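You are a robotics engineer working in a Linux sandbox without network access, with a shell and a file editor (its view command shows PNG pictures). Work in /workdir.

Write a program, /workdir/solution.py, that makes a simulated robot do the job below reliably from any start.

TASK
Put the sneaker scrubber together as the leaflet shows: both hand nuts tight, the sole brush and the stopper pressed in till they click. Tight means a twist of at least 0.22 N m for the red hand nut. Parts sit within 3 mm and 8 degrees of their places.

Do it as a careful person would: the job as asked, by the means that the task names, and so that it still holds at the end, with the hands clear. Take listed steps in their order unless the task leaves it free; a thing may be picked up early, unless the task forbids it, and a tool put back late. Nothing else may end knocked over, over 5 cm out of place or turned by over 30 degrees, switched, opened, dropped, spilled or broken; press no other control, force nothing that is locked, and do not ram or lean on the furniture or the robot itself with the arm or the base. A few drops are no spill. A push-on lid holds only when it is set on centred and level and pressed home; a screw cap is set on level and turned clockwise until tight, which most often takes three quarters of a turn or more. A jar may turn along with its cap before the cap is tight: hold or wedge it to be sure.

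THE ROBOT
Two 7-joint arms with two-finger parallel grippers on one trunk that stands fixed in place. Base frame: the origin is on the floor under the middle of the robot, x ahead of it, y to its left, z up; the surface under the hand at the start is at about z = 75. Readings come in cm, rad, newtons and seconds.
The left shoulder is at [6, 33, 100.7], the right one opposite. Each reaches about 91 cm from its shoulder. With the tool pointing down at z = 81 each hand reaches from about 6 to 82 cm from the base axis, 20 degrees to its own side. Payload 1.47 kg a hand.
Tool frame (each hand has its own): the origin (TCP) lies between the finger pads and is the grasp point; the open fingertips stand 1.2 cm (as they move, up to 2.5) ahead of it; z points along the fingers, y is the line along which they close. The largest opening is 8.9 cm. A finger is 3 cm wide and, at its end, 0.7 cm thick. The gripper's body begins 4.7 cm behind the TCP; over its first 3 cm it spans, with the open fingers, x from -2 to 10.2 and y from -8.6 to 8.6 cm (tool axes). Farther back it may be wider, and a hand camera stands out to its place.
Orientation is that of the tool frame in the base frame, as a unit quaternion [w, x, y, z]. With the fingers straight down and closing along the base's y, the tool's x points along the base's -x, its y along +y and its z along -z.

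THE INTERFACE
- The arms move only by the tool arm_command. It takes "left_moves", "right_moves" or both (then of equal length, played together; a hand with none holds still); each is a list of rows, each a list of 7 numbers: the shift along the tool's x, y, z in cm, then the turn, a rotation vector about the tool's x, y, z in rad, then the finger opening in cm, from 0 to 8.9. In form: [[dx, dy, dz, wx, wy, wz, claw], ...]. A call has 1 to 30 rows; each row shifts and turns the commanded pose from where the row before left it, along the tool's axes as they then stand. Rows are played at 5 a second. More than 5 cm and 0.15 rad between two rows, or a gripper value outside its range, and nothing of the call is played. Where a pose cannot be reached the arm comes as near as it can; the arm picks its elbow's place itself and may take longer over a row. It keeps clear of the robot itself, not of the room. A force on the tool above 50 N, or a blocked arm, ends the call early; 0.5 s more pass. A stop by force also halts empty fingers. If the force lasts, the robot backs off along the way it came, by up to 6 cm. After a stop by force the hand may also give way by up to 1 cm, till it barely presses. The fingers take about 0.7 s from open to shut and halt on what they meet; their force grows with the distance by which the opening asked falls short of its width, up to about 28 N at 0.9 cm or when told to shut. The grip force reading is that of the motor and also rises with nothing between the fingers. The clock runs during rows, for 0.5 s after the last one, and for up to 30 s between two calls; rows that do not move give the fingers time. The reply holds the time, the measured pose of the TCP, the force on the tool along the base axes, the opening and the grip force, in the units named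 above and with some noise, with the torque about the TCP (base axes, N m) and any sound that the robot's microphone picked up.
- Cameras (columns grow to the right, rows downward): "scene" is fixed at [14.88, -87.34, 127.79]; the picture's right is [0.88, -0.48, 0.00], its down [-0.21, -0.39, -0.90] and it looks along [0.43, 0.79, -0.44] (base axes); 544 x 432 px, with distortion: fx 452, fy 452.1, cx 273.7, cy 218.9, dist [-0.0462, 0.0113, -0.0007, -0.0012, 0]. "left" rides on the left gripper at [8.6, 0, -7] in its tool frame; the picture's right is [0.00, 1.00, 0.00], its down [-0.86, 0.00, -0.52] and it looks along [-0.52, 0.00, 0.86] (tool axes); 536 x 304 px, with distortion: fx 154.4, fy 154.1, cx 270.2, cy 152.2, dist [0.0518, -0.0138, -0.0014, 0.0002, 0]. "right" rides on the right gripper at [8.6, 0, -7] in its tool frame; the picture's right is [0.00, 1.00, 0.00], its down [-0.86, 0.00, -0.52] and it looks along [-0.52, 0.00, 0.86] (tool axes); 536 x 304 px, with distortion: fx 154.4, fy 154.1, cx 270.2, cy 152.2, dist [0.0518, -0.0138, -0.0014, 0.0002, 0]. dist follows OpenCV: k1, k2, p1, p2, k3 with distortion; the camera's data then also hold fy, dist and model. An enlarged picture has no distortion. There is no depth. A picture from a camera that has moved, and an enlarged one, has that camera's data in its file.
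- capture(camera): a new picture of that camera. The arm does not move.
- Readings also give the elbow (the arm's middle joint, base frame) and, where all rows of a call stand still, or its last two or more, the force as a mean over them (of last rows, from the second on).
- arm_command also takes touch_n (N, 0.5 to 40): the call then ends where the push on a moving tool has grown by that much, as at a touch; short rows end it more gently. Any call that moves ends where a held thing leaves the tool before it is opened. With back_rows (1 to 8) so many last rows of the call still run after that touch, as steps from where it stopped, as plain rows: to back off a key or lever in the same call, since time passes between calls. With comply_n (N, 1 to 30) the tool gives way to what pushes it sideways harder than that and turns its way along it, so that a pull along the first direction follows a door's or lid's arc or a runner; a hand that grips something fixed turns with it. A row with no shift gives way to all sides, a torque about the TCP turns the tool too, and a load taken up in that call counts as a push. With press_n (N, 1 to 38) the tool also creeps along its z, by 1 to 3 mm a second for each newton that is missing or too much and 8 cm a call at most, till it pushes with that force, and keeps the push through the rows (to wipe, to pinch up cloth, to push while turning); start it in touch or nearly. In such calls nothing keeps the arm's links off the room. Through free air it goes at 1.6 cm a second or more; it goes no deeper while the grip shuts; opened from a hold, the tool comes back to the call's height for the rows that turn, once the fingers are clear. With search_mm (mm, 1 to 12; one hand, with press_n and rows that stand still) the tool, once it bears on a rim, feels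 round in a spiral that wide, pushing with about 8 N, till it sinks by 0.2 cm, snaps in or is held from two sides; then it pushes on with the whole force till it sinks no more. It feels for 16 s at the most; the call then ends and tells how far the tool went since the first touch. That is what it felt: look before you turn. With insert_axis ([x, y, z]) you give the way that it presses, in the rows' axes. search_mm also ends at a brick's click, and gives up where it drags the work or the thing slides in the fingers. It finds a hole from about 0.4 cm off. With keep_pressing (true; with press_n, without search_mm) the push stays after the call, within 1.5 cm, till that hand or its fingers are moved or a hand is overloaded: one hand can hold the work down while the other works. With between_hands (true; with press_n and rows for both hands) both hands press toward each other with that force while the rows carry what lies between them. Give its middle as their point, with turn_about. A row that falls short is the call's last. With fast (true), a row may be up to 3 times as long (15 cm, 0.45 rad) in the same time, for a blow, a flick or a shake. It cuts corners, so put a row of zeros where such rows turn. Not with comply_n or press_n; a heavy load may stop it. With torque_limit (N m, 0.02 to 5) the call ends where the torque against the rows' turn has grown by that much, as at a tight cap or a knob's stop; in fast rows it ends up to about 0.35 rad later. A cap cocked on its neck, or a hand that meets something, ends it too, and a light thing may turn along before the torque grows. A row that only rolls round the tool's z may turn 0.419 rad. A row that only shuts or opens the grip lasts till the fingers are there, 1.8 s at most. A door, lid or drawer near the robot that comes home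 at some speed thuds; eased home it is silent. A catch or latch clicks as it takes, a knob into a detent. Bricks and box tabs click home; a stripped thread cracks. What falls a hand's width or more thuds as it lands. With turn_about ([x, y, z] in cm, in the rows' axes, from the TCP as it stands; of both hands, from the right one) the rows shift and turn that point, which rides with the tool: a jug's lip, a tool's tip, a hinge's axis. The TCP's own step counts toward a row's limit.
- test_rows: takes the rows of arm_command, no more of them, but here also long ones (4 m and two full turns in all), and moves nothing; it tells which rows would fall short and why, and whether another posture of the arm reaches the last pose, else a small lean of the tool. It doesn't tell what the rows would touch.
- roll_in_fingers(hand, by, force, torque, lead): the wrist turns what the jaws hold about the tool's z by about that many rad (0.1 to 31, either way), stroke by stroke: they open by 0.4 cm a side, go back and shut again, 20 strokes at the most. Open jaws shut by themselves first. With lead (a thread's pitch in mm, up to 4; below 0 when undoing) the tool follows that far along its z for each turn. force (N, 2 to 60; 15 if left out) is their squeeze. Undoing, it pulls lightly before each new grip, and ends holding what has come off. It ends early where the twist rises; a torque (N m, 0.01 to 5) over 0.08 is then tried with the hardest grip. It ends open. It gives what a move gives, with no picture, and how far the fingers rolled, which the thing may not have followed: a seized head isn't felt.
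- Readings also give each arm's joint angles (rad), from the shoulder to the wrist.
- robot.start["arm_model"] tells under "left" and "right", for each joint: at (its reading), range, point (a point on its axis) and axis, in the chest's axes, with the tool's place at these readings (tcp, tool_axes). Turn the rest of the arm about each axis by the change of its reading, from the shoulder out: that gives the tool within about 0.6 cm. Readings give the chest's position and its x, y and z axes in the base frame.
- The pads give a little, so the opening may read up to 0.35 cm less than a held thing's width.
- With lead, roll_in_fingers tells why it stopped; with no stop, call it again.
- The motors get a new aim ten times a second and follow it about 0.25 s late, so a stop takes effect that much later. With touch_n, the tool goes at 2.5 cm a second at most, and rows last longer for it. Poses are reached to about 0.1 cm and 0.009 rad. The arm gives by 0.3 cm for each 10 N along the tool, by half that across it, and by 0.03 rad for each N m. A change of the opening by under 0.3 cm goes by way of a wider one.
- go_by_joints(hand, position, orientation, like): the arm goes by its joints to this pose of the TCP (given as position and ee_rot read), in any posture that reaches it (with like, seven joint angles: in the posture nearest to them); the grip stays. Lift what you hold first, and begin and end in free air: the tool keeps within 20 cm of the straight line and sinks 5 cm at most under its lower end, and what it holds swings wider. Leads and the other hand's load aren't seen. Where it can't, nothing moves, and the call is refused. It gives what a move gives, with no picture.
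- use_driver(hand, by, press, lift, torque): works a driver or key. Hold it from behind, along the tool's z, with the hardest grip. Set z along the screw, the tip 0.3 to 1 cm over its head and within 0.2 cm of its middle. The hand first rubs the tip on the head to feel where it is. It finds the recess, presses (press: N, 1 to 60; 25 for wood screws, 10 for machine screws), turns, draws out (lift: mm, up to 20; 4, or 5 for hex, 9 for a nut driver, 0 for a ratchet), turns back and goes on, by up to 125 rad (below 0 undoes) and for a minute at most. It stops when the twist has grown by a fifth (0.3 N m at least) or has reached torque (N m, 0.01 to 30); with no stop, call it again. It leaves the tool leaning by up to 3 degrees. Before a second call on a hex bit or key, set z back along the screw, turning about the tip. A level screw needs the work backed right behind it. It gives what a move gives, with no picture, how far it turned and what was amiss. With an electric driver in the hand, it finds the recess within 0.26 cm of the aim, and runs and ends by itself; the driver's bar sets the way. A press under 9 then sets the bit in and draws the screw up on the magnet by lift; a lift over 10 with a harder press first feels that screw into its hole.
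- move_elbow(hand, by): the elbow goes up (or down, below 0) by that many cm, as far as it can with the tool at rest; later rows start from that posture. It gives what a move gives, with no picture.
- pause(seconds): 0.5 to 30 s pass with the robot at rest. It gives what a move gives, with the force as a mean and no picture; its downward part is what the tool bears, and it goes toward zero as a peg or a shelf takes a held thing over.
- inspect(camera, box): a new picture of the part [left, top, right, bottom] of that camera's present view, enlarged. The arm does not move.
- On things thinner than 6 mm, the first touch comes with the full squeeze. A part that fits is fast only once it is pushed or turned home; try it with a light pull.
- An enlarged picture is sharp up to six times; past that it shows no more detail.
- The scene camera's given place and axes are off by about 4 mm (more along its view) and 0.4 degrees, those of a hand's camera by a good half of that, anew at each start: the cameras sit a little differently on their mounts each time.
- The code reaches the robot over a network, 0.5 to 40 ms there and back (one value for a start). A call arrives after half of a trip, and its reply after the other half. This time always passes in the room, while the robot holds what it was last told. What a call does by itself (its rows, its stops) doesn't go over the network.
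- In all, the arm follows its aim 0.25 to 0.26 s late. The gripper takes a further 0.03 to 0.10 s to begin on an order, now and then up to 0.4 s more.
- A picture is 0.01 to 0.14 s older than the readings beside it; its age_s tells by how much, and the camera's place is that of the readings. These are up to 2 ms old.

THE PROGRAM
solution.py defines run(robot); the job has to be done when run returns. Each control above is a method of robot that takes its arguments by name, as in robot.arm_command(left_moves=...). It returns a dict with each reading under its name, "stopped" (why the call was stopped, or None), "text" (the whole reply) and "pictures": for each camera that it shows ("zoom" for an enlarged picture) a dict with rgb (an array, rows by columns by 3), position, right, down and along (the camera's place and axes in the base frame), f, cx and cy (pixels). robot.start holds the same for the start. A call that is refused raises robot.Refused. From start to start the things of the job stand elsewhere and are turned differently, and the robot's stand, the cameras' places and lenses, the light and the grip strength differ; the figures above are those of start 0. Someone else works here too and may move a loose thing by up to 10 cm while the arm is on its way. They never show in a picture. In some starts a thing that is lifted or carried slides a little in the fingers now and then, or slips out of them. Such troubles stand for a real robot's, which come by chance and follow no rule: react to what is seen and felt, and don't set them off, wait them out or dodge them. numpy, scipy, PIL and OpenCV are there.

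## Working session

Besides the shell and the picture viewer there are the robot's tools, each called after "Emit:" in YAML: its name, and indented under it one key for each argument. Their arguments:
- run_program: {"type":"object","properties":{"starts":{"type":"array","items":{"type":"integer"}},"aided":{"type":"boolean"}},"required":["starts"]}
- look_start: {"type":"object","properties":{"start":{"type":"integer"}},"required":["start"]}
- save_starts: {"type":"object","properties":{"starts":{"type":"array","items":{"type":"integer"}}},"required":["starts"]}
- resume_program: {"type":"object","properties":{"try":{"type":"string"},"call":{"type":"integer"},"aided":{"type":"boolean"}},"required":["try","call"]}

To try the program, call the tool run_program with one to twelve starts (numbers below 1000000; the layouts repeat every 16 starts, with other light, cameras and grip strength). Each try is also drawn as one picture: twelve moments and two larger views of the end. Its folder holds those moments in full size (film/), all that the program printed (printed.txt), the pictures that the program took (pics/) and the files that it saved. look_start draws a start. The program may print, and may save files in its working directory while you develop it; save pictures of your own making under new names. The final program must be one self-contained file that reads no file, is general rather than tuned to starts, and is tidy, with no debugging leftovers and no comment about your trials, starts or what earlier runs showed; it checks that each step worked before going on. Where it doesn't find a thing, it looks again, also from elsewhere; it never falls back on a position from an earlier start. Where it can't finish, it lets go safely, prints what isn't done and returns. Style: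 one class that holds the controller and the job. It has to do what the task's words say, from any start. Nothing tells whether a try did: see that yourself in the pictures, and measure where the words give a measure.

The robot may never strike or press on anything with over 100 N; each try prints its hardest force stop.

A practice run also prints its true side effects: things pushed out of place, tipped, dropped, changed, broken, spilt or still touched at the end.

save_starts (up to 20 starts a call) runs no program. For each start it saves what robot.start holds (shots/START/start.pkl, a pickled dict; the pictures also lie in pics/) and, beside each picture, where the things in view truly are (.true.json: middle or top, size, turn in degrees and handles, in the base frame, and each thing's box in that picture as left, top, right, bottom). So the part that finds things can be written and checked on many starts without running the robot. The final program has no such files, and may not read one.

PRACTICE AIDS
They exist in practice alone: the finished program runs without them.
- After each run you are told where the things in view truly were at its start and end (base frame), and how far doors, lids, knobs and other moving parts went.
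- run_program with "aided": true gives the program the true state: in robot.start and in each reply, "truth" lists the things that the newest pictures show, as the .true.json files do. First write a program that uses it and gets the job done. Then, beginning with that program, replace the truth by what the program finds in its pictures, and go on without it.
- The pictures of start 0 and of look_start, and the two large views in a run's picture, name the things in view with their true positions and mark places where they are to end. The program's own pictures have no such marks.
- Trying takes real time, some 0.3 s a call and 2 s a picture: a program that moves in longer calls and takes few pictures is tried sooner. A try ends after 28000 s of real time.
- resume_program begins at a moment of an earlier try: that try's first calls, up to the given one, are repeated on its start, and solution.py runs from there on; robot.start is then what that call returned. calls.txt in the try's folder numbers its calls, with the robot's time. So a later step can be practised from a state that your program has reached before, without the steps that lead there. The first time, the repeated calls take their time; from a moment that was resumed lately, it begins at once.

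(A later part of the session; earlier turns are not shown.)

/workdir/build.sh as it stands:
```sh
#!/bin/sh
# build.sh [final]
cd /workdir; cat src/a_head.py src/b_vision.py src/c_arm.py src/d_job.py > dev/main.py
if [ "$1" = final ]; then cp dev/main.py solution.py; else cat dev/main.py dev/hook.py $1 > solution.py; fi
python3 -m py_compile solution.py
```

Emit:
run_program:
  starts: [41,0,4,7,10,31]
  aided: true

```text
start 41: the program ran to its end; ended at 596 s after 306 calls; force stops 0; side effects: none; picture: runs/029_start41/film.png
truly, at the start (base frame, cm): scrubber base middle [61.0, -6.0, 85.0], turned -90.0 degrees; orange splash ring middle [39.7, -18.2, 75.5], turned -19.0 degrees; orange splash ring middle [68.8, 15.0, 75.5], turned -137.0 degrees; black brush middle [56.0, 17.2, 76.6], turned -68.0 degrees; black brush middle [53.0, -41.6, 76.6], turned -100.0 degrees; yellow brush middle [42.2, -27.6, 76.6], turned -79.0 degrees; yellow brush middle [49.1, 29.3, 76.6], turned 10.0 degrees; blue spacer middle [75.4, -9.6, 75.9], turned 114.0 degrees; blue spacer middle [64.2, -43.5, 75.9], turned 130.0 degrees; white brush middle [43.1, 14.8, 76.6], turned -161.0 degrees; white brush middle [53.6, -30.1, 76.6], turned 161.0 degrees; steel clamp ring middle [41.4, -44.8, 75.4], turned -161.0 degrees; steel clamp ring middle [71.4, 27.5, 75.4], turned -95.0 degrees; red hand nut middle [47.2, -9.9, 76.2], turned 173.0 degrees; red hand nut middle [46.6, -17.1, 76.2], turned -129.0 degrees; green sole brush middle [48.4, -2.1, 76.5], turned 1.0 degrees
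truly, at the end (base frame, cm): scrubber base middle [61.0, -6.0, 85.0], turned -90.0 degrees; orange splash ring middle [39.7, -18.2, 75.5], turned -19.0 degrees; orange splash ring middle [68.8, 15.0, 75.5], turned -137.0 degrees; black brush middle [40.5, -10.4, 76.6], turned 84.0 degrees; black brush middle [53.0, -41.6, 76.6], turned -100.0 degrees; yellow brush middle [40.9, -32.8, 76.6], turned 52.0 degrees; yellow brush middle [49.2, 29.2, 76.6], turned 10.0 degrees; blue spacer middle [75.4, -9.6, 75.9], turned 114.0 degrees; blue spacer middle [64.2, -43.5, 75.9], turned 130.0 degrees; white brush middle [43.0, 14.7, 76.6], turned -161.0 degrees; white brush middle [53.6, -27.3, 76.6], turned 170.0 degrees; steel clamp ring middle [41.4, -44.8, 75.4], turned -161.0 degrees; steel clamp ring middle [71.4, 27.5, 75.4], turned -95.0 degrees; red hand nut middle [47.2, -9.9, 76.2], turned 173.0 degrees; red hand nut middle [46.6, -17.1, 76.2], turned -129.0 degrees; green sole brush middle [62.4, -6.0, 81.5], turned -90.0 degrees
sole brush: it lies another way up than it seemed from afar
  pick sole  I [ 41. -10.] [ 55. -35.] detour [180]
sole brush: it lies another way up than it seemed from afar
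  pick sole  L [ 41. -10.] [-25.  65.] detour [90]
  pick sole  U [ 41. -10.] [15. 15.] final [0]
sole True
  pick black I [56. 17.] [ 65. -53.] detour [0, 0]
  pick black U [57. 21.] [45. 45.] final [180, 0]
black brush: the hand met something
  pick black U [57. 21.] [30. 30.] detour [180, 0]
black brush: the grip missed
  pick black I [57. 21.] [ 65. -53.] detour [180, 0]
  pick black U [ 41. -10.] [45. 45.] final [0, 0]
black brush: OK
  pick yello I [ 42. -28.] [ 65. -53.] detour [0, 0]
  pick yello U [49. 29.] [45. 45.] final [180, 0]
yellow brush: OK
  pick white I [ 54. -30.] [ 65. -53.] detour [0, 0]
white brush: stopped in row 10 (right hand): the held thing left the tool; the commanded pose is now the measured one
  pick white U [43. 15.] [45. 45.] final [0, 0]
white brush: OK

start 0: the program ran to its end; ended at 593 s after 331 calls; force stops 0; side effects: none; picture: runs/029_start0/film.png
truly, at the start (base frame, cm): scrubber base middle [69.9, -5.7, 85.0], turned -95.0 degrees; orange splash ring middle [42.6, -16.0, 75.5], turned 163.0 degrees; orange splash ring middle [76.4, 18.5, 75.5], turned -110.0 degrees; black brush middle [63.4, 21.0, 76.6], turned -91.0 degrees; black brush middle [70.4, -45.1, 76.6], turned -89.0 degrees; yellow brush middle [46.5, -41.5, 76.6], turned 170.0 degrees; yellow brush middle [47.7, 35.5, 76.6], turned -61.0 degrees; blue spacer middle [44.9, -5.6, 75.9], turned -98.0 degrees; blue spacer middle [74.8, -25.4, 75.9], turned -158.0 degrees; white brush middle [47.4, 21.6, 76.6], turned -160.0 degrees; white brush middle [64.6, -32.5, 76.6], turned -94.0 degrees; steel clamp ring middle [47.4, -25.0, 75.4], turned -125.0 degrees; steel clamp ring middle [72.3, 28.8, 75.4], turned -160.0 degrees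; red hand nut middle [46.7, 7.2, 76.2], turned 43.0 degrees; red hand nut middle [81.6, -22.0, 76.2], turned 17.0 degrees; green sole brush middle [51.6, -13.7, 76.5], turned -21.0 degrees
truly, at the end (base frame, cm): scrubber base middle [69.9, -5.7, 85.0], turned -95.0 degrees; orange splash ring middle [42.6, -16.0, 75.5], turned 163.0 degrees; orange splash ring middle [76.4, 18.5, 75.5], turned -110.0 degrees; black brush middle [63.4, 21.0, 76.6], turned -91.0 degrees; black brush middle [58.6, -42.8, 76.6], turned 94.0 degrees; yellow brush middle [46.4, -41.6, 76.6], turned 170.0 degrees; yellow brush middle [52.8, 2.9, 76.6], turned 159.0 degrees; blue spacer middle [44.9, -5.6, 75.9], turned -98.0 degrees; blue spacer middle [74.8, -25.4, 75.9], turned -158.0 degrees; white brush middle [47.2, 35.7, 76.6], turned -34.0 degrees; white brush middle [64.7, -32.7, 76.6], turned -94.0 degrees; steel clamp ring middle [47.4, -25.0, 75.4], turned -125.0 degrees; steel clamp ring middle [72.3, 28.8, 75.4], turned -160.0 degrees; red hand nut middle [46.7, 7.2, 76.2], turned 43.0 degrees; red hand nut middle [81.6, -22.0, 76.2], turned 17.0 degrees; green sole brush middle [71.3, -5.9, 81.5], turned -95.0 degrees
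sole brush: it lies another way up than it seemed from afar
  pick sole  I [ 52. -14.] [-35.  55.] detour [180]
sole brush: the grip missed
sole brush: it lies another way up than it seemed from afar
  pick sole  I [ 55. -22.] [ 55. -35.] detour [180]
sole brush: it lies another way up than it seemed from afar
  pick sole  L [ 52. -13.] [-25.  65.] detour [90]
  pick sole  U [ 52. -14.] [30. 30.] final [0]
sole True
  pick black I [ 70. -45.] [ 65. -53.] detour [0, 0]
  pick black U [ 52. -13.] [45. 45.] final [0, 180]
black brush: the hand met something
  pick black U [ 52. -13.] [30. 30.] detour [0, 180]
black brush: the grip missed
  pick black I [ 52. -13.] [ 65. -53.] detour [0, 180]
  pick black U [ 58. -43.] [45. 45.] final [0, 0]
black brush: OK
Clearing the hands: stopped in row 8 (right hand): the held thing left the tool; the commanded pose is now the measured one
  pick yello I [48. 35.] [ 65. -53.] detour [0, 0]
  pick yello U [ 47. -41.] [45. 45.] final [0, 180]
yellow brush: OK
  pick white I [47. 22.] [ 65. -53.] detour [0, 0]
  pick white U [ 65. -33.] [45. 45.] final [180, 0]
white brush: OK

start 4: the program ran to its end; ended at 673 s after 350 calls; force stops 0; side effects: none; picture: runs/029_start4/film.png
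truly, at the start (base frame, cm): scrubber base middle [55.0, 1.1, 85.0], turned -98.0 degrees; orange splash ring middle [31.8, -13.3, 75.5], turned 0.0 degrees; orange splash ring middle [60.3, 22.4, 75.5], turned -173.0 degrees; black brush middle [52.7, 33.7, 76.6], turned -28.0 degrees; black brush middle [46.0, -34.5, 76.6], turned -113.0 degrees; yellow brush middle [62.5, -23.6, 76.6], turned 96.0 degrees; yellow brush middle [79.3, 25.8, 76.6], turned -76.0 degrees; blue spacer middle [67.9, -0.4, 75.9], turned 148.0 degrees; blue spacer middle [60.4, -44.1, 75.9], turned 25.0 degrees; white brush middle [32.8, 27.9, 76.6], turned 16.0 degrees; white brush middle [50.1, -23.3, 76.6], turned -107.0 degrees; steel clamp ring middle [39.6, -20.6, 75.4], turned -2.0 degrees; steel clamp ring middle [36.2, 16.9, 75.4], turned 97.0 degrees; red hand nut middle [42.7, 12.0, 76.2], turned -157.0 degrees; red hand nut middle [70.3, -34.5, 76.2], turned 62.0 degrees; green sole brush middle [38.8, 3.4, 76.5], turned -41.0 degrees
truly, at the end (base frame, cm): scrubber base middle [55.0, 1.1, 85.0], turned -98.0 degrees; orange splash ring middle [31.8, -13.3, 75.5], turned 0.0 degrees; orange splash ring middle [60.3, 22.4, 75.5], turned -173.0 degrees; black brush middle [54.2, 35.3, 76.6], turned -27.0 degrees; black brush middle [46.0, -34.5, 76.6], turned -113.0 degrees; yellow brush middle [60.8, -27.4, 76.6], turned -98.0 degrees; yellow brush middle [79.2, 25.7, 76.6], turned -76.0 degrees; blue spacer middle [67.9, -0.4, 75.9], turned 148.0 degrees; blue spacer middle [60.4, -44.1, 75.9], turned 25.0 degrees; white brush middle [32.8, 27.9, 76.6], turned 16.0 degrees; white brush middle [52.0, -24.6, 76.6], turned 167.0 degrees; steel clamp ring middle [39.6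, -20.6, 75.4], turned -2.0 degrees; steel clamp ring middle [36.2, 16.9, 75.4], turned 97.0 degrees; red hand nut middle [42.7, 12.0, 76.2], turned -157.0 degrees; red hand nut middle [70.3, -34.5, 76.2], turned 62.0 degrees; green sole brush middle [56.4, 0.9, 81.5], turned -98.0 degrees
sole brush: it lies another way up than it seemed from afar
  pick sole  I [36.  4.] [ 65. -25.] detour [178]
sole brush: the arm has no room to carry it from here
sole brush: it lies another way up than it seemed from afar
  pick sole  I [36.  4.] [ 65. -25.] detour [178]
sole brush: the arm has no room to carry it from here
sole brush: it lies another way up than it seemed from afar
  pick sole  I [37.  4.] [-35.  55.] detour [178]
sole brush: it lies another way up than it seemed from afar
  pick sole  L [36.  4.] [-35.  55.] detour [90]
  pick sole  U [36.  4.] [15. 15.] final [0]
sole True
  pick black I [53. 34.] [ 65. -53.] detour [0, 0]
  pick black U [52. 34.] [45. 45.] final [180, 0]
black brush: the hand met something
  pick black U [52. 34.] [30. 30.] detour [180, 0]
black brush: the grip missed
  pick black I [52. 34.] [ 65. -53.] detour [180, 0]
  pick black U [54. 36.] [45. 45.] final [0, 0]
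black brush: OK
Clearing the hands: stopped in row 12 (left hand): the held thing left the tool; the commanded pose is now the measured one
  pick yello I [ 62. -24.] [ 65. -53.] detour [0, 0]
  pick yello U [79. 26.] [45. 45.] final [180, 0]
yellow brush: OK
  pick white I [ 50. -23.] [ 65. -53.] detour [0, 0]
  pick white U [33. 28.] [45. 45.] final [0, 180]
white brush: OK

start 7: the program ran to its end; ended at 515 s after 273 calls; force stops 0; side effects: none; picture: runs/029_start7/film.png
truly, at the start (base frame, cm): scrubber base middle [48.5, -9.2, 85.0], turned -88.0 degrees; orange splash ring middle [31.5, -13.0, 75.5], turned 36.0 degrees; orange splash ring middle [72.6, 21.2, 75.5], turned 116.0 degrees; black brush middle [48.1, 15.7, 76.6], turned -92.0 degrees; black brush middle [33.2, -43.7, 76.6], turned 132.0 degrees; yellow brush middle [34.3, -24.9, 76.6], turned -57.0 degrees; yellow brush middle [40.0, 27.4, 76.6], turned -96.0 degrees; blue spacer middle [61.6, -7.3, 75.9], turned -19.0 degrees; blue spacer middle [61.9, -41.8, 75.9], turned 21.0 degrees; white brush middle [34.4, 9.7, 76.6], turned -83.0 degrees; white brush middle [50.9, -35.1, 76.6], turned 163.0 degrees; steel clamp ring middle [50.4, -47.1, 75.4], turned -94.0 degrees; steel clamp ring middle [53.0, 25.0, 75.4], turned -112.0 degrees; red hand nut middle [56.7, 13.0, 76.2], turned -45.0 degrees; red hand nut middle [62.4, -25.6, 76.2], turned -77.0 degrees; green sole brush middle [30.7, -3.1, 76.5], turned 54.0 degrees
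truly, at the end (base frame, cm): scrubber base middle [48.5, -9.2, 85.0], turned -88.0 degrees; orange splash ring middle [31.5, -13.0, 75.5], turned 36.0 degrees; orange splash ring middle [72.6, 21.2, 75.5], turned 116.0 degrees; black brush middle [44.6, 15.4, 76.6], turned -84.0 degrees; black brush middle [33.2, -43.7, 76.6], turned 132.0 degrees; yellow brush middle [32.3, -26.7, 76.6], turned 56.0 degrees; yellow brush middle [39.9, 27.5, 76.6], turned -96.0 degrees; blue spacer middle [61.6, -7.3, 75.9], turned -19.0 degrees; blue spacer middle [61.9, -41.8, 75.9], turned 21.0 degrees; white brush middle [45.0, 9.0, 77.4], turned 56.0 degrees; white brush middle [50.9, -35.1, 76.6], turned 163.0 degrees; steel clamp ring middle [50.4, -47.1, 75.4], turned -94.0 degrees; steel clamp ring middle [53.0, 25.0, 75.4], turned -112.0 degrees; red hand nut middle [56.7, 13.0, 76.2], turned -45.0 degrees; red hand nut middle [62.4, -25.6, 76.2], turned -77.0 degrees; green sole brush middle [49.9, -9.2, 81.5], turned 91.0 degrees
sole brush: it lies another way up than it seemed from afar
  pick sole  I [31. -3.] [ 55. -35.] detour [180]
sole brush: it lies another way up than it seemed from afar
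  pick sole  L [31. -3.] [-35.  55.] detour [90]
  pick sole  U [31. -3.] [15. 15.] final [0]
sole True
  pick black I [48. 16.] [ 65. -53.] detour [0, 0]
black brush: the arm has no room to carry it from here
  pick black U [48. 16.] [30. 30.] detour [0, 0]
  pick black U [45. 15.] [45. 45.] final [0, 0]
black brush: OK
  pick yello I [ 34. -25.] [ 65. -53.] detour [0, 0]
  pick yello U [40. 27.] [45. 45.] final [180, 0]
yellow brush: OK
  pick white I [34. 10.] [ 65. -53.] detour [0, 0]
  pick white U [ 51. -35.] [45. 45.] final [144, 0]
white brush: OK

start 10: the program ran to its end; ended at 595 s after 307 calls; force stops 0; side effects: none; picture: runs/029_start10/film.png
truly, at the start (base frame, cm): scrubber base middle [67.7, -5.7, 85.0], turned 92.0 degrees; orange splash ring middle [50.4, -20.3, 75.5], turned 175.0 degrees; orange splash ring middle [80.6, 21.0, 75.5], turned 156.0 degrees; black brush middle [57.2, 16.2, 76.6], turned -70.0 degrees; black brush middle [54.7, -41.0, 76.6], turned 162.0 degrees; yellow brush middle [41.8, -42.2, 76.6], turned 25.0 degrees; yellow brush middle [53.5, 31.0, 76.6], turned -151.0 degrees; blue spacer middle [40.5, 0.8, 75.9], turned -97.0 degrees; blue spacer middle [70.8, -44.4, 75.9], turned -46.0 degrees; white brush middle [42.4, 20.1, 76.6], turned -84.0 degrees; white brush middle [60.1, -29.1, 76.6], turned -104.0 degrees; steel clamp ring middle [48.0, -13.3, 75.4], turned -55.0 degrees; steel clamp ring middle [63.3, 27.2, 75.4], turned 108.0 degrees; red hand nut middle [36.7, 6.8, 76.2], turned 0.0 degrees; red hand nut middle [50.9, -28.9, 76.2], turned 28.0 degrees; green sole brush middle [52.6, 0.4, 76.5], turned 104.0 degrees
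truly, at the end (base frame, cm): scrubber base middle [67.7, -5.7, 85.0], turned 92.0 degrees; orange splash ring middle [50.4, -20.3, 75.5], turned 175.0 degrees; orange splash ring middle [80.6, 21.0, 75.5], turned 156.0 degrees; black brush middle [57.2, 16.2, 76.6], turned -70.0 degrees; black brush middle [53.9, -41.4, 76.6], turned 3.0 degrees; yellow brush middle [41.8, -42.2, 76.6], turned 25.0 degrees; yellow brush middle [48.1, 4.8, 76.6], turned 149.0 degrees; blue spacer middle [40.5, 0.8, 75.9], turned -97.0 degrees; blue spacer middle [70.8, -44.4, 75.9], turned -46.0 degrees; white brush middle [44.4, 19.0, 76.6], turned 101.0 degrees; white brush middle [60.1, -29.0, 76.6], turned -104.0 degrees; steel clamp ring middle [48.0, -13.3, 75.4], turned -55.0 degrees; steel clamp ring middle [63.3, 27.2, 75.4], turned 108.0 degrees; red hand nut middle [36.7, 6.8, 76.2], turned 0.0 degrees; red hand nut middle [50.9, -28.9, 76.2], turned 28.0 degrees; green sole brush middle [66.3, -5.8, 81.5], turned 92.0 degrees
sole brush: it lies another way up than it seemed from afar
  pick sole  I [ 41. -24.] [ 65. -25.] detour [180]
sole brush: it lies another way up than it seemed from afar
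  pick sole  L [ 41. -24.] [ 65. -25.] detour [90]
  pick sole  U [ 41. -24.] [15. 15.] final [0]
sole True
  pick black I [ 55. -41.] [ 65. -53.] detour [0, 0]
  pick black U [ 57. -40.] [45. 45.] final [0, 180]
black brush: the hand met something
  pick black U [ 57. -40.] [30. 30.] detour [0, 180]
black brush: the grip missed
  pick black I [ 57. -39.] [ 65. -53.] detour [0, 180]
  pick black U [ 54. -41.] [45. 45.] final [0, 0]
black brush: OK
  pick yello I [53. 31.] [8. 8.] detour [0, 0]
  pick yello U [ 42. -42.] [45. 45.] final [0, 0]
yellow brush: OK
  pick white I [42. 20.] [ 65. -53.] detour [0, 0]
  pick white U [ 60. -29.] [45. 45.] final [180, 0]
white brush: OK

start 31: the program ran to its end; ended at 684 s after 342 calls; force stops 0; side effects: none; picture: runs/029_start31/film.png
truly, at the start (base frame, cm): scrubber base middle [51.0, -6.0, 85.0], turned -90.0 degrees; orange splash ring middle [36.8, -18.3, 75.5], turned 72.0 degrees; orange splash ring middle [58.3, 18.8, 75.5], turned 123.0 degrees; black brush middle [46.8, 16.1, 76.6], turned -76.0 degrees; black brush middle [48.5, -40.4, 76.6], turned 93.0 degrees; yellow brush middle [33.1, -33.6, 76.6], turned -23.0 degrees; yellow brush middle [37.7, 29.9, 76.6], turned 30.0 degrees; blue spacer middle [37.7, 8.1, 75.9], turned -43.0 degrees; blue spacer middle [68.1, -25.1, 75.9], turned 34.0 degrees; white brush middle [35.0, 16.5, 76.6], turned -73.0 degrees; white brush middle [44.6, -28.0, 76.6], turned -106.0 degrees; steel clamp ring middle [39.6, -4.4, 75.4], turned 9.0 degrees; steel clamp ring middle [49.1, 33.7, 75.4], turned 14.0 degrees; red hand nut middle [29.0, 24.4, 76.2], turned -86.0 degrees; red hand nut middle [61.7, -0.4, 76.2], turned -15.0 degrees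; green sole brush middle [31.5, -1.1, 76.5], turned -46.0 degrees
truly, at the end (base frame, cm): scrubber base middle [51.0, -6.0, 85.0], turned -90.0 degrees; orange splash ring middle [36.8, -18.3, 75.5], turned 72.0 degrees; orange splash ring middle [58.3, 18.8, 75.5], turned 123.0 degrees; black brush middle [48.3, 24.7, 76.6], turned 32.0 degrees; black brush middle [48.5, -40.4, 76.6], turned 93.0 degrees; yellow brush middle [33.0, -33.7, 76.6], turned -23.0 degrees; yellow brush middle [48.1, 24.5, 79.8], turned 30.0 degrees; blue spacer middle [37.7, 8.1, 75.9], turned -43.0 degrees; blue spacer middle [68.1, -25.1, 75.9], turned 34.0 degrees; white brush middle [35.0, 16.5, 76.6], turned -73.0 degrees; white brush middle [38.6, -30.2, 76.9], turned 128.0 degrees; steel clamp ring middle [39.6, -4.4, 75.4], turned 9.0 degrees; steel clamp ring middle [49.1, 33.7, 75.4], turned 14.0 degrees; red hand nut middle [29.0, 24.4, 76.2], turned -86.0 degrees; red hand nut middle [61.7, -0.4, 76.2], turned -15.0 degrees; green sole brush middle [52.4, -6.0, 81.5], turned -90.0 degrees
sole brush: it lies another way up than it seemed from afar
  pick sole  I [ 30. -11.] [ 65. -25.] detour [180]
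sole brush: it lies another way up than it seemed from afar
  pick sole  L [ 30. -11.] [ 65. -25.] detour [90]
  pick sole  U [ 30. -11.] [15. 15.] final [0]
sole True
  pick black I [47. 16.] [ 65. -53.] detour [0, 0]
  pick black U [48. 24.] [45. 45.] final [180, 0]
black brush: the hand met something
  pick black U [48. 24.] [30. 30.] detour [180, 0]
black brush: the grip missed
  pick black I [48. 24.] [ 65. -53.] detour [180, 0]
black brush: the arm has no room to carry it from here
Clearing the hands: stopped (left hand): the arm was blocked; the commanded pose is now the measured one
black brush: stopped (left hand): the arm was blocked (forearm on something outside); the commanded pose is now the measured one
  pick black U [49. 24.] [30. 30.] detour [180, 0]
black brush: the grip missed
  pick black I [48. 24.] [ 65. -53.] detour [180, 0]
  pick black U [48. 25.] [45. 45.] final [0, 0]
black brush: OK
  pick yello I [38. 30.] [38. 38.] detour [0, 0]
  pick yello U [ 33. -34.] [45. 45.] final [0, 0]
yellow brush: OK
  pick white I [ 45. -28.] [ 65. -53.] detour [0, 0]
  pick white U [35. 16.] [45. 45.] final [0, 169]
white brush: OK
```

```bash
cd /workdir; grep -h "leant\|blocked\|struck\|rammed" runs/029_*/log.txt | cut -c1-260; echo; grep -v "spot\|fit_base\|\['hardest press of base, trunk or arm so far: [0-9]* N'\]" runs/029_start31/log.txt | cut -c1-230 | grep -n -B14 -A14 "no room"
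```

```text
  418.5 #210    > go_by_joints ['the left forearm leant on something, up to 15 N', 'stopped (left hand): the arm was blocked']
  419.9 #211    > go_by_joints ['the left forearm leant on something, up to 35 N', 'hardest press of base, trunk or arm so far: 35 N', 'stopped (left hand): the arm was blocked (forearm on something outside)']
  421.8 #211 !!! SETBACK in install stopped (left hand): the arm was blocked (forearm on something outside); the commanded pose is now the measured one [8.87, 5.27]

33-  336.6 #167 [('orange ring', 58.3, 18.9, 0.74), ('steel ring', 49.2, 33.8, 0.72), ('black brush', 48.4, 24.2, 0.51), ('blue spacer', 37.7, 8.1, 0.5), ('orange ring', 36.8, -18.3, 0.78), ('white brush', 44.6, -28.0, 0.73), ('steel
34-  338.8 #169 route black brush left dq 0.02 cost -0.8 tilt/pick/put [45. 60.  9.] 
35-  341.7 #172 route black brush left cost -1.6 tilt/pick/put [45. 60.  9.] 
36-  351.2 #176    > arm_command ['stopped in row 11 (left hand): TOUCH']
37-  353.9 #176      stop at [-2.67 20.95 75.91] F [-1.5  0.5  1. ]
38-  353.9 #176 !!! SETBACK in install the hand met something [4.7, 5.27]
39-  361.9 #183 [('steel ring', 49.1, 33.8, 0.72), ('orange ring', 58.2, 18.9, 0.69), ('yellow brush', 37.7, 29.9, 0.68), ('white brush', 35.0, 16.5, 0.66), ('blue spacer', 37.7, 8.1, 0.65), ('black brush', 48.3, 24.2, 0.5), ('orange
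40-  364.3 #185 route black brush left dq 0.01 cost 20.4 tilt/pick/put [ 30. -35.  29.] ('DETOUR', array([31.63, -1.1 ,  0.  ]))
41-  369.4 #188 route black brush left cost 20.2 tilt/pick/put [ 30. -35.  36.] ('DETOUR', array([31.63, -1.1 ,  0.  ]))
42-  379.8 #192    > arm_command ['stopped in row 10 (left hand): TOUCH']
43-  382.5 #192      stop at [16.74 25.22 75.88] F [ 0.8 -0.3  0.5]
44-  384.7 #194 !!! SETBACK in install the grip missed [0.0, 5.27]
45-  390.5 #200 route black brush left dq 0.01 cost 126.0 tilt/pick/put [ 65.  10. 100.] ('DETOUR', array([31.63, -1.1 ,  0.  ]))
46-  397.8 #203 route black brush left cost 120.3 tilt/pick/put [ 65.   5. 125.] ('DETOUR', array([31.63, -1.1 ,  0.  ]))
47:  414.5 #206 !!! SETBACK in install the arm has no room to carry it from here [8.87, 5.27]
48-  418.5 #210    > go_by_joints ['the left forearm leant on something, up to 15 N', 'stopped (left hand): the arm was blocked']
49-  419.9 #211    > go_by_joints ['the left forearm leant on something, up to 35 N', 'hardest press of base, trunk or arm so far: 35 N', 'stopped (left hand): the arm was blocked (forearm on something outside)']
50-  421.8 #211 !!! SETBACK in install stopped (left hand): the arm was blocked (forearm on something outside); the commanded pose is now the measured one [8.87, 5.27]
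51-  425.8 #215 [('orange ring', 58.3, 18.8, 0.74), ('steel ring', 49.2, 33.8, 0.72), ('yellow brush', 37.7, 29.9, 0.68), ('white brush', 35.1, 16.5, 0.67), ('blue spacer', 37.7, 8.1, 0.65), ('black brush', 48.5, 24.2, 0.49), ('orang
52-  428.4 #217 route black brush left dq 0.02 cost 21.5 tilt/pick/put [ 30. 120.  13.] ('DETOUR', array([31.63, -1.1 ,  0.  ]))
53-  435.3 #220 route black brush left cost 20.1 tilt/pick/put [ 30. 120.   9.] ('DETOUR', array([31.63, -1.1 ,  0.  ]))
54-  445.7 #224    > arm_command ['hardest press of base, trunk or arm so far: 35 N', 'stopped in row 11 (left hand): TOUCH']
55-  448.5 #224      stop at [16.98 25.37 75.87] F [-0.8  0.3  1.1]
56-  450.7 #226 !!! SETBACK in install the grip missed [0.0, 5.27]
57-  457.9 #232 route black brush left dq 0.01 cost 139.6 tilt/pick/put [   8. -100. -160.] ('DETOUR', array([31.63, -1.1 ,  0.  ]))
58-  466.5 #235 route black brush left cost 85.2 tilt/pick/put [  65. -155.   25.] ('DETOUR', array([47.98, 24.44,  0.  ]))
59-  484.4 #239 PICKED 8.3
60-  505.5 #250 [('hand nut', 29.0, 24.4, 0.99), ('white brush', 35.0, 16.5, 0.71), ('steel ring', 49.1, 33.8, 0.7), ('yellow brush', 37.7, 29.9, 0.67), ('blue spacer', 37.7, 8.1, 0.67), ('black brush', 48.2, 24.8, 0.54), ('orange ri
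61-  508.0 #252 route black brush left dq 0.01 cost -0.9 tilt/pick/put [45. 50. 46.] 
```

```bash
cd /workdir; cat src/b_vision.py
```

```text
# ---------------------------------------------------------------- pictures

def mounted(view, mount):
    """The view with its camera placed by the tool's pose and the mount's small error."""
    turn = Rotation.from_rotvec(mount[3:]).as_matrix()
    return dict(view, eye=view["tcp"] + view["tool"] @ (CAMERA_AT + mount[:3]),
                axes=view["tool"] @ turn @ CAMERA_AXES)


def project(view, points):
    rays = (points - view["eye"]) @ view["axes"]
    return view["f"] * rays[..., :2] / rays[..., 2:] + [view["cx"], view["cy"]]


def make_grid(centre, half, scale):
    """A level raster with scale cells to the cm; rows run along x, columns along y."""
    cells = np.round(np.multiply(half, [scale, scale])).astype(int)
    return SimpleNamespace(origin=np.asarray(centre[:2]) - cells / scale,
                           shape=tuple(2 * cells + 1), scale=scale)


def grid_lines(grid):
    """The x of a grid's rows and the y of its columns."""
    return [start + np.arange(count) / grid.scale for start, count in zip(grid.origin, grid.shape)]


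def flatten(view, image, grid, z):
    """An image of the view's size laid out on the grid at height z; NaN where unseen."""
    lens = np.array([[view["f"], 0, view["cx"]], [0, view["f"], view["cy"]], [0, 0, 1]])
    plane = np.column_stack([[0, 1 / grid.scale, 0], [1 / grid.scale, 0, 0],
                             np.append(grid.origin, z) - view["eye"]])
    return cv2.warpPerspective(np.float32(image), lens @ view["axes"].T @ plane, grid.shape[::-1],
                               flags=cv2.INTER_LINEAR | cv2.WARP_INVERSE_MAP,
                               borderValue=(np.nan,) * 3)


def painted(rgb, paint):
    """Mask of one paint in an image whose colours are relative to the table's."""
    hue, saturation, value = cv2.split(cv2.cvtColor(np.nan_to_num(rgb), cv2.COLOR_RGB2HSV))
    if paint == "grey":
        return np.float32((saturation < 0.25) & (value > 0))
    middle, spread, least = PAINTS[paint]
    return np.float32((abs(wrap(hue - middle, 360)) < spread) & (saturation > least))


def slope(image):
    """The gradient of a flattened image, as complex numbers."""
    along_x, along_y = np.gradient(image, axis=(0, 1))
    return np.nan_to_num(along_x + 1j * along_y)


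def edges(rgb):
    """Edge strength from 0 to about 1, as complex numbers of twice the normal's angle."""
    field = (slope(cv2.GaussianBlur(np.log(rgb + 0.1), (0, 0), 0.8)) ** 2).mean(2)
    return field / (cv2.dilate(abs(field), np.ones((3, 3))) + 0.025 ** 2)


def correlate(field, kernel):
    """The field's mean under a kernel, at every cell; both may be complex."""
    kernel = kernel / abs(kernel).sum()
    total = cv2.filter2D(np.float32(field.real), -1, np.float32(kernel.real), borderType=cv2.BORDER_CONSTANT)
    if np.iscomplexobj(kernel):
        total += cv2.filter2D(np.float32(field.imag), -1, np.float32(kernel.imag), borderType=cv2.BORDER_CONSTANT)
    return total


def offsets(reach, scale):
    """The cells of a kernel as complex numbers x + iy."""
    steps = np.arange(-int(reach * scale + 3), int(reach * scale + 3) + 1) / scale
    return steps[:, None] + 1j * steps


def annulus(inner, outer, scale):
    """Kernel for the edges that run round the centre between two radii."""
    cells = offsets(outer, scale)
    outside = (abs(cells) - np.clip(abs(cells), inner, outer)) * scale
    return np.exp(-2 * outside ** 2 + 2j * np.angle(cells))


def peaks(score, least, scale):
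    """The cells at which a map is highest within 1.5 cm."""
    crests = (score > least) & (score == cv2.dilate(score, np.ones((int(3 * scale) | 1,) * 2)))
    return np.int32(cv2.connectedComponentsWithStats(np.uint8(crests))[3][1:, ::-1])


def silhouettes(kind, yaw, sight, scale):
    """Kernels that cover the cylinders of a part fallen towards yaw, as seen along sight."""
    axes = Rotation.from_euler("yz", [lean(kind), yaw]).as_matrix()
    rim, masks = np.exp(1j * np.arange(24) * TURN / 24), []
    for radius, *ends in PROFILES[kind]:
        mask = np.zeros(offsets(1.5 * kind.radius + 0.4, scale).shape, np.float32)
        points = np.array([[p.real, p.imag, end - kind.height / 2] for p in radius * rim for end in ends]) @ axes.T
        cells = (points - points[:, 2:] * sight / sight[2])[:, 1::-1] * scale + len(mask) // 2
        cv2.fillConvexPoly(mask, cv2.convexHull(np.int32(16 * cells)), 1, cv2.LINE_8, 4)
        masks.append(cv2.GaussianBlur(mask, (0, 0), 0.4 + 0.03 * scale))
    return np.dstack(masks)


def find_round(view, kind, grid, z):
    """Turned parts standing at height z, told by their paint, circles and smooth top face."""
    scale, face = grid.scale, kind.width / 2
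    top = flatten(view, view["rgb"], grid, z + kind.height)
    field = edges(top)
    if kind is STOPPER:
        flange = edges(flatten(view, view["rgb"], grid, z + 0.9))
        second = correlate(flange, annulus(kind.radius, kind.radius, scale))
        plain = abs(annulus(0, 0.4, scale))
    else:
        second = correlate(field, annulus(BORE - 0.03, BORE + 0.03, scale))
        plain = abs(annulus(BORE + 0.35, face - 0.3, scale))
    cues = [correlate(field, annulus(face - 0.03, face, scale)), second, 1 - 2 * correlate(abs(field), plain)]
    cover = correlate(painted(top, kind.paint), plain)
    score = np.cbrt(np.prod(np.clip(cues, 0, 1), 0)) * np.clip(2 * cover - 0.2, 0, 1)
    cells = np.indices(grid.shape)
    found = []
    for peak in peaks(score, 0.25, scale):
        distance = np.hypot(*(cells - peak[:, None, None])) / scale
        if kind in (BLACK, WHITE) and view["eye"][2] - z > 30:
            bristles, around = (np.nan_to_num(top[abs(distance - r) < 0.4, 1]) for r in (2.7, 5.4))
            if (np.percentile(bristles, 70) < 0.55 * np.percentile(around, 70)) != (kind is BLACK):
                continue
        weight = np.maximum(score - 0.8 * score[tuple(peak)], 0) * (distance < 3 / scale)
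        middle = grid.origin + (cells * weight).sum((1, 2)) / weight.sum() / scale
        flats = (field[abs(distance - BORE) < 0.1] ** 3).sum()
        found.append(Part(kind, np.append(middle, z), np.angle(flats) / 6, UPRIGHT, score[tuple(peak)]))
    return found


def find_solid(view, kind, grid, z, rest):
    """The nut or the sole brush resting at height z, told by its painted cross-section."""
    levels, size, rigour = SECTIONS[kind, rest]
    mask = np.min([painted(flatten(view, view["rgb"], grid, z + h), kind.paint) for h in levels], 0)
    speck = np.ones((int(0.3 * grid.scale) | 1,) * 2)
    mask = cv2.morphologyEx(cv2.morphologyEx(np.uint8(mask), cv2.MORPH_CLOSE, speck), cv2.MORPH_OPEN, speck)
    found = []
    for outline in cv2.findContours(mask, cv2.RETR_EXTERNAL, cv2.CHAIN_APPROX_NONE)[0]:
        hull = np.float32(cv2.convexHull(outline)[:, 0, ::-1] / grid.scale)
        middle, sides, degrees = cv2.minAreaRect(hull)
        score = 1 - rigour * abs((np.sort(sides) + 1 / grid.scale) / size - 1).max()
        if score > 0.25:
            yaw = np.radians(degrees + 90 * (sides[0] > sides[1]))
            found.append(Part(kind, np.append(grid.origin + middle, z), yaw, rest, score))
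    return found


def with_underside(view, part):
    """A standing round part, marked as upside down if a close look shows its underside."""
    kind, scale = part.kind, 26
    field = edges(flatten(view, view["rgb"], make_grid(part.at, kind.radius, scale), part.at[2] + kind.height))
    circles = np.min([correlate(field, annulus(r - 0.02, r + 0.02, scale)) for r in UNDERSIDES[kind]], 0)
    return part._replace(rest=INVERTED) if circles.max() > 0.4 else part


def with_bristles(view, part):
    """The sole brush, the way up that a close look shows: bristles on both halves, on one or on none."""
    grid, turn = make_grid(part.at, SOLE.radius, 14), np.exp(-1j * part.yaw)
    field = edges(flatten(view, view["rgb"], grid, part.at[2] + SOLE.width))
    lengthwise = abs(field) - (field * turn ** 2).real
    x, y = grid_lines(grid)
    local = (x[:, None] + 1j * y - complex(*part.at[:2])) * turn
    front, back = (lengthwise[(abs(local.real - side) < 0.4) & (abs(local.imag) < 3)].mean() > 0.11
                   for side in (0.75, -0.75))
    rest = UPRIGHT if front and back else LYING if front or back else INVERTED
    return part._replace(rest=rest, yaw=part.yaw + np.pi * (back > front))


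def tone(rgb, kind):
    """What sets a part off from the table: its paint or, if it is grey, its darkness."""
    return -10 * np.log(rgb[..., 1] + 0.1) if kind.paint == "grey" else painted(rgb, kind.paint)


def find_lying(view, kind, grid, z):
    """Parts on their sides at height z, told by their outline; the yaw is where the top points."""
    scale, level = min(grid.scale, 21 / kind.radius), z + kind.radius
    blots = np.nan_to_num(tone(flatten(view, view["rgb"], grid, level), kind))
    blots = cv2.morphologyEx(cv2.GaussianBlur(blots, (0, 0), 0.4 * kind.radius * grid.scale), cv2.MORPH_TOPHAT,
                             np.ones((int(4 * kind.radius * grid.scale) | 1,) * 2))
    found = []
    for peak in peaks(blots, 1.0 if kind.paint == "grey" else 0.3, grid.scale):
        middle = np.append(grid.origin + peak / grid.scale, level)
        patch = make_grid(middle, 1.5 * kind.radius + 1, scale)
        rgb = flatten(view, view["rgb"], patch, level)
        field, paint = edges(rgb), painted(rgb, kind.paint)
        inward = slope(cv2.GaussianBlur(tone(rgb, kind), (0, 0), 0.08 * scale))
        inward /= abs(inward) + 1 / scale

        def rate(yaw):
            shapes = silhouettes(kind, yaw, middle - view["eye"], scale)
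            cues = correlate(inward, slope(shapes.max(2))), 1.5 * correlate(field, (slope(shapes) ** 2).sum(2))
            return np.sqrt(np.prod(np.clip(cues, 0, 1), 0)) * correlate(paint, shapes.max(2))

        score, frame = best_frame(patch, np.arange(0, TURN, 2.6 / scale / kind.radius), rate)
        found.append(Part(kind, np.append(frame[:2], z), frame[2], LYING, score))
    return [part for part in found if part.score > 0.35]


def find_parts(view, kind, centre, half, rest=UPRIGHT):
    """Parts of a kind within half of centre, their undersides at its height; best first."""
    scale = min(40.0, view["f"] / np.linalg.norm(view["eye"] - centre))
    grid, z = make_grid(centre, np.add(half, kind.radius + 1), scale), centre[2]
    if (kind, rest) in SECTIONS:
        found = find_solid(view, kind, grid, z, rest)
    elif rest == UPRIGHT:
        found = find_round(view, kind, grid, z)
    else:
        found = find_lying(view, kind, grid, z) if kind in PROFILES else []
    return best_first(part for part in found if np.all(abs(part.at - centre)[:2] <= half))


def mosaic(views, z, measure, pool=np.nanmean):
    """A measure of the pictures over the whole table at height z, and its coarse grid."""
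    fine, coarse = (make_grid((60, 0), (42, 66), scale) for scale in (10, 2))
    layers = []
    for view in views:
        rgb = flatten(view, view["rgb"], fine, z)
        layer = np.pad(np.where(np.isnan(rgb[..., 0]), np.nan, measure(rgb)), 2, "edge")
        layers.append(layer.reshape(coarse.shape[0], 5, -1, 5).mean((1, 3)))
    layers = np.array(layers)
    layers[:, np.isnan(layers).all(0)] = 0
    return pool(layers, 0), coarse


def best_frame(grid, yaws, rate):
    """The frame (x, y, yaw) at which the map that rate gives for a yaw is highest."""
    best = (-np.inf, None)
    for yaw in yaws:
        _, score, _, cell = cv2.minMaxLoc(rate(yaw))
        if score > best[0]:
            best = score, np.append(grid.origin + np.divide(cell[::-1], grid.scale), yaw)
    return best


def find_base(views):
    """Score and rough frame of the base, from its edges and its teal rim."""
    field, grid = mosaic(views, PLATE, edges)
    teal, _ = mosaic(views, PLATE, lambda rgb: painted(rgb, "teal"), np.nanmax)
    points, normals = base_edges(1000 * UP)
    cells = offsets(17, grid.scale)

    def rate(yaw):
        outline = np.zeros_like(cells)
        rows, columns, _ = np.round(points @ spin(yaw).T * grid.scale).astype(int).T + len(cells) // 2
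        outline[rows, columns] = ((normals[:, 0] + 1j * normals[:, 1]) * np.exp(1j * yaw)) ** 2
        local = cells * np.exp(-1j * yaw)
        beyond = np.maximum(abs(local.real) - PLATE_HALF[0], abs(local.imag) - PLATE_HALF[1])
        return correlate(field, outline) + 0.2 * correlate(teal, 1.0 * (abs(beyond - 0.2) < 0.3))

    return best_frame(grid, np.radians(np.arange(0, 360, 2)), rate)


def find_leaflet(views, base):
    """Frame of the middle of the leaflet's foot: a straight edge with print behind it."""
    field, grid = mosaic(views, TABLE, edges)
    busy, _ = mosaic(views, TABLE, lambda rgb: abs(edges(rgb)) > 0.6)
    behind = grid_lines(grid)[0][:, None] > base[0] + 10
    cells = offsets(LEAFLET_HALF + 5, grid.scale)

    def rate(yaw):
        local = cells * np.exp(-1j * yaw)
        within = abs(local.imag) < LEAFLET_HALF
        sheet = within & (abs(local.real - 1.5) < 1.5)
        around = ~sheet & (abs(local.imag) < LEAFLET_HALF + 4) & (abs(local.real + 0.5) < 2.5)
        foot = (within & (abs(local.real) < 0.4)) * np.exp(2j * yaw)
        return behind * (correlate(field, foot) + correlate(busy, 1.0 * sheet) - 2 * correlate(busy, 1.0 * around))

    return best_frame(grid, np.radians(np.arange(-30, 31, 1.5)), rate)[1]


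def find_wall(views, berths):
    """The y of the table's left edge, along which a wall may stand."""
    field, grid = mosaic(views, TABLE, edges)
    _, y = grid_lines(grid)
    straight = -field.real.mean(0) * (y > max(berth[1] for berth in berths))
    return y[straight > 0.6 * straight.max()][0] if straight.max() > 0.12 else y[-1]


def find_clutter(views, berths, parts):
    """Level distance to whatever else stands beside the kit, as a map with its grid."""
    def foreign(rgb):
        _, saturation, value = cv2.split(cv2.cvtColor(np.nan_to_num(rgb, nan=1.0), cv2.COLOR_RGB2HSV))
        table = cv2.morphologyEx(value, cv2.MORPH_CLOSE, np.ones((101, 101)))
        return (value < 0.7 * np.minimum(table, 1.1)) | (saturation > 0.3)

    taken = 0
    for z in (TABLE, TABLE + 6):
        share, grid = mosaic(views, z, foreign, np.nanmin)
        taken = taken | np.uint8(share > 0.5)
    x, y = grid_lines(grid)
    sideways = [berth[1] for berth in berths]
    taken[taken.mean(1) > 0.4] = 0  # the floor in front of the table
    taken[:, (taken.mean(0) > 0.4) | ((y > min(sideways)) & (y < max(sideways)))] = 0
    for part in parts:
        taken[np.hypot(x[:, None] - part.at[0], y - part.at[1]) < part.kind.radius + 2.5] = 0
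    taken = cv2.morphologyEx(taken, cv2.MORPH_OPEN, cv2.getStructuringElement(cv2.MORPH_ELLIPSE, (5, 5)))
    return cv2.distanceTransform(1 - taken, cv2.DIST_L2, 5) / grid.scale, grid


def trace_base(view, base, reach):
    """Where the base's edges lie within reach pixels of where they are expected."""
    points, normals = base_edges(to_frame(base, view["eye"]))
    pixels = project(view, to_world(base, points))
    tangents = project(view, to_world(base, points + 0.01 * np.cross(normals, UP))) - pixels
    across = tangents[:, ::-1] * [1, -1] / np.linalg.norm(tangents, axis=1)[:, None]
    steps = np.arange(-reach - 2, reach + 2.01, 0.25)
    lines = np.float32(pixels[:, None] + steps[:, None] * across[:, None])
    red = cv2.remap(cv2.GaussianBlur(view["rgb"][..., 0], (0, 0), 0.7), lines, None,
                    cv2.INTER_LINEAR, borderValue=np.nan)
    rise = np.nan_to_num(4 * gaussian_filter1d(red, 2, axis=1, order=1)[:, 7:-7])
    rows, best = np.arange(len(rise)), rise[:, 1:-1].argmax(1) + 1
    before, peak, after = (rise[rows, best + k] for k in (-1, 0, 1))
    shift = steps[best + 7] + 0.125 * np.clip((before - after) / (before - 2 * peak + after - 1e-9), -2, 2)
    seen = (peak > 0.02) & (peak >= np.maximum(before, after))
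    return points[seen], (pixels + shift[:, None] * across)[seen], across[seen]


def fit_base(views, base, mounts, reaches, free_mounts):
    """Fit the base's frame, and if asked the cameras' mounts, to its edges in the views.

    Also gives the number of edge points per view that agree with the result.
    """
    def unpack(x):
        return dict(zip(HANDS, x[3:].reshape(2, 6))) if free_mounts else mounts

    def misses(x):
        return np.concatenate([
            ((project(mounted(view, unpack(x)[view["hand"]]), to_world(x, points)) - pixels) * across).sum(1)
            for view, (points, pixels, across) in zip(views, traces)])

    x = np.concatenate([base] + [mounts[hand] for hand in HANDS if free_mounts])
    guess, trust = x, np.array(([0.1, 0.1, 1] + 2 * [0.3, 0.3, 0.3, 9, 9, 9])[:len(x)])
    for reach in reaches:
        traces = [trace_base(mounted(view, unpack(x)[view["hand"]]), x, reach) for view in views]
        x = least_squares(lambda x: np.append(misses(x), trust * (x - guess)), x, loss="cauchy", f_scale=reach / 5).x
    return x[:3], unpack(x), (abs(misses(x)) < 0.6).sum() / len(views)
```

```bash
cd /workdir; ./build.sh final; awk 'length>120' solution.py; grep -n -i "DBG\|debug\|truth\|pickle\|open(\|trial\|imwrite\|TODO:" solution.py; python3 -m pyflakes solution.py 2>&1 | head; python3 - <<'EOF'
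import ast,re
s=open('/workdir/solution.py').read(); t=ast.parse(s)
names=[n.name for n in ast.walk(t) if isinstance(n,(ast.FunctionDef,ast.ClassDef))]
names+=[x.id for n in t.body if isinstance(n,ast.Assign) for tt in n.targets for x in ast.walk(tt) if isinstance(x,ast.Name)]
print('unused:',[n for n in names if len(re.findall(r'\b'+n+r'\b',s))<2])
EOF
wc -l solution.py; md5sum solution.py
```

```text
python3.13: No module named pyflakes
unused: ['__init__']
1307 solution.py
9d165f99569c66261b64267ecf41c107  solution.py
```

```bash
cd /workdir; cp solution.py solution_030.py; rm -rf src_030; cp -r src src_030
```

```text
(no output)
```

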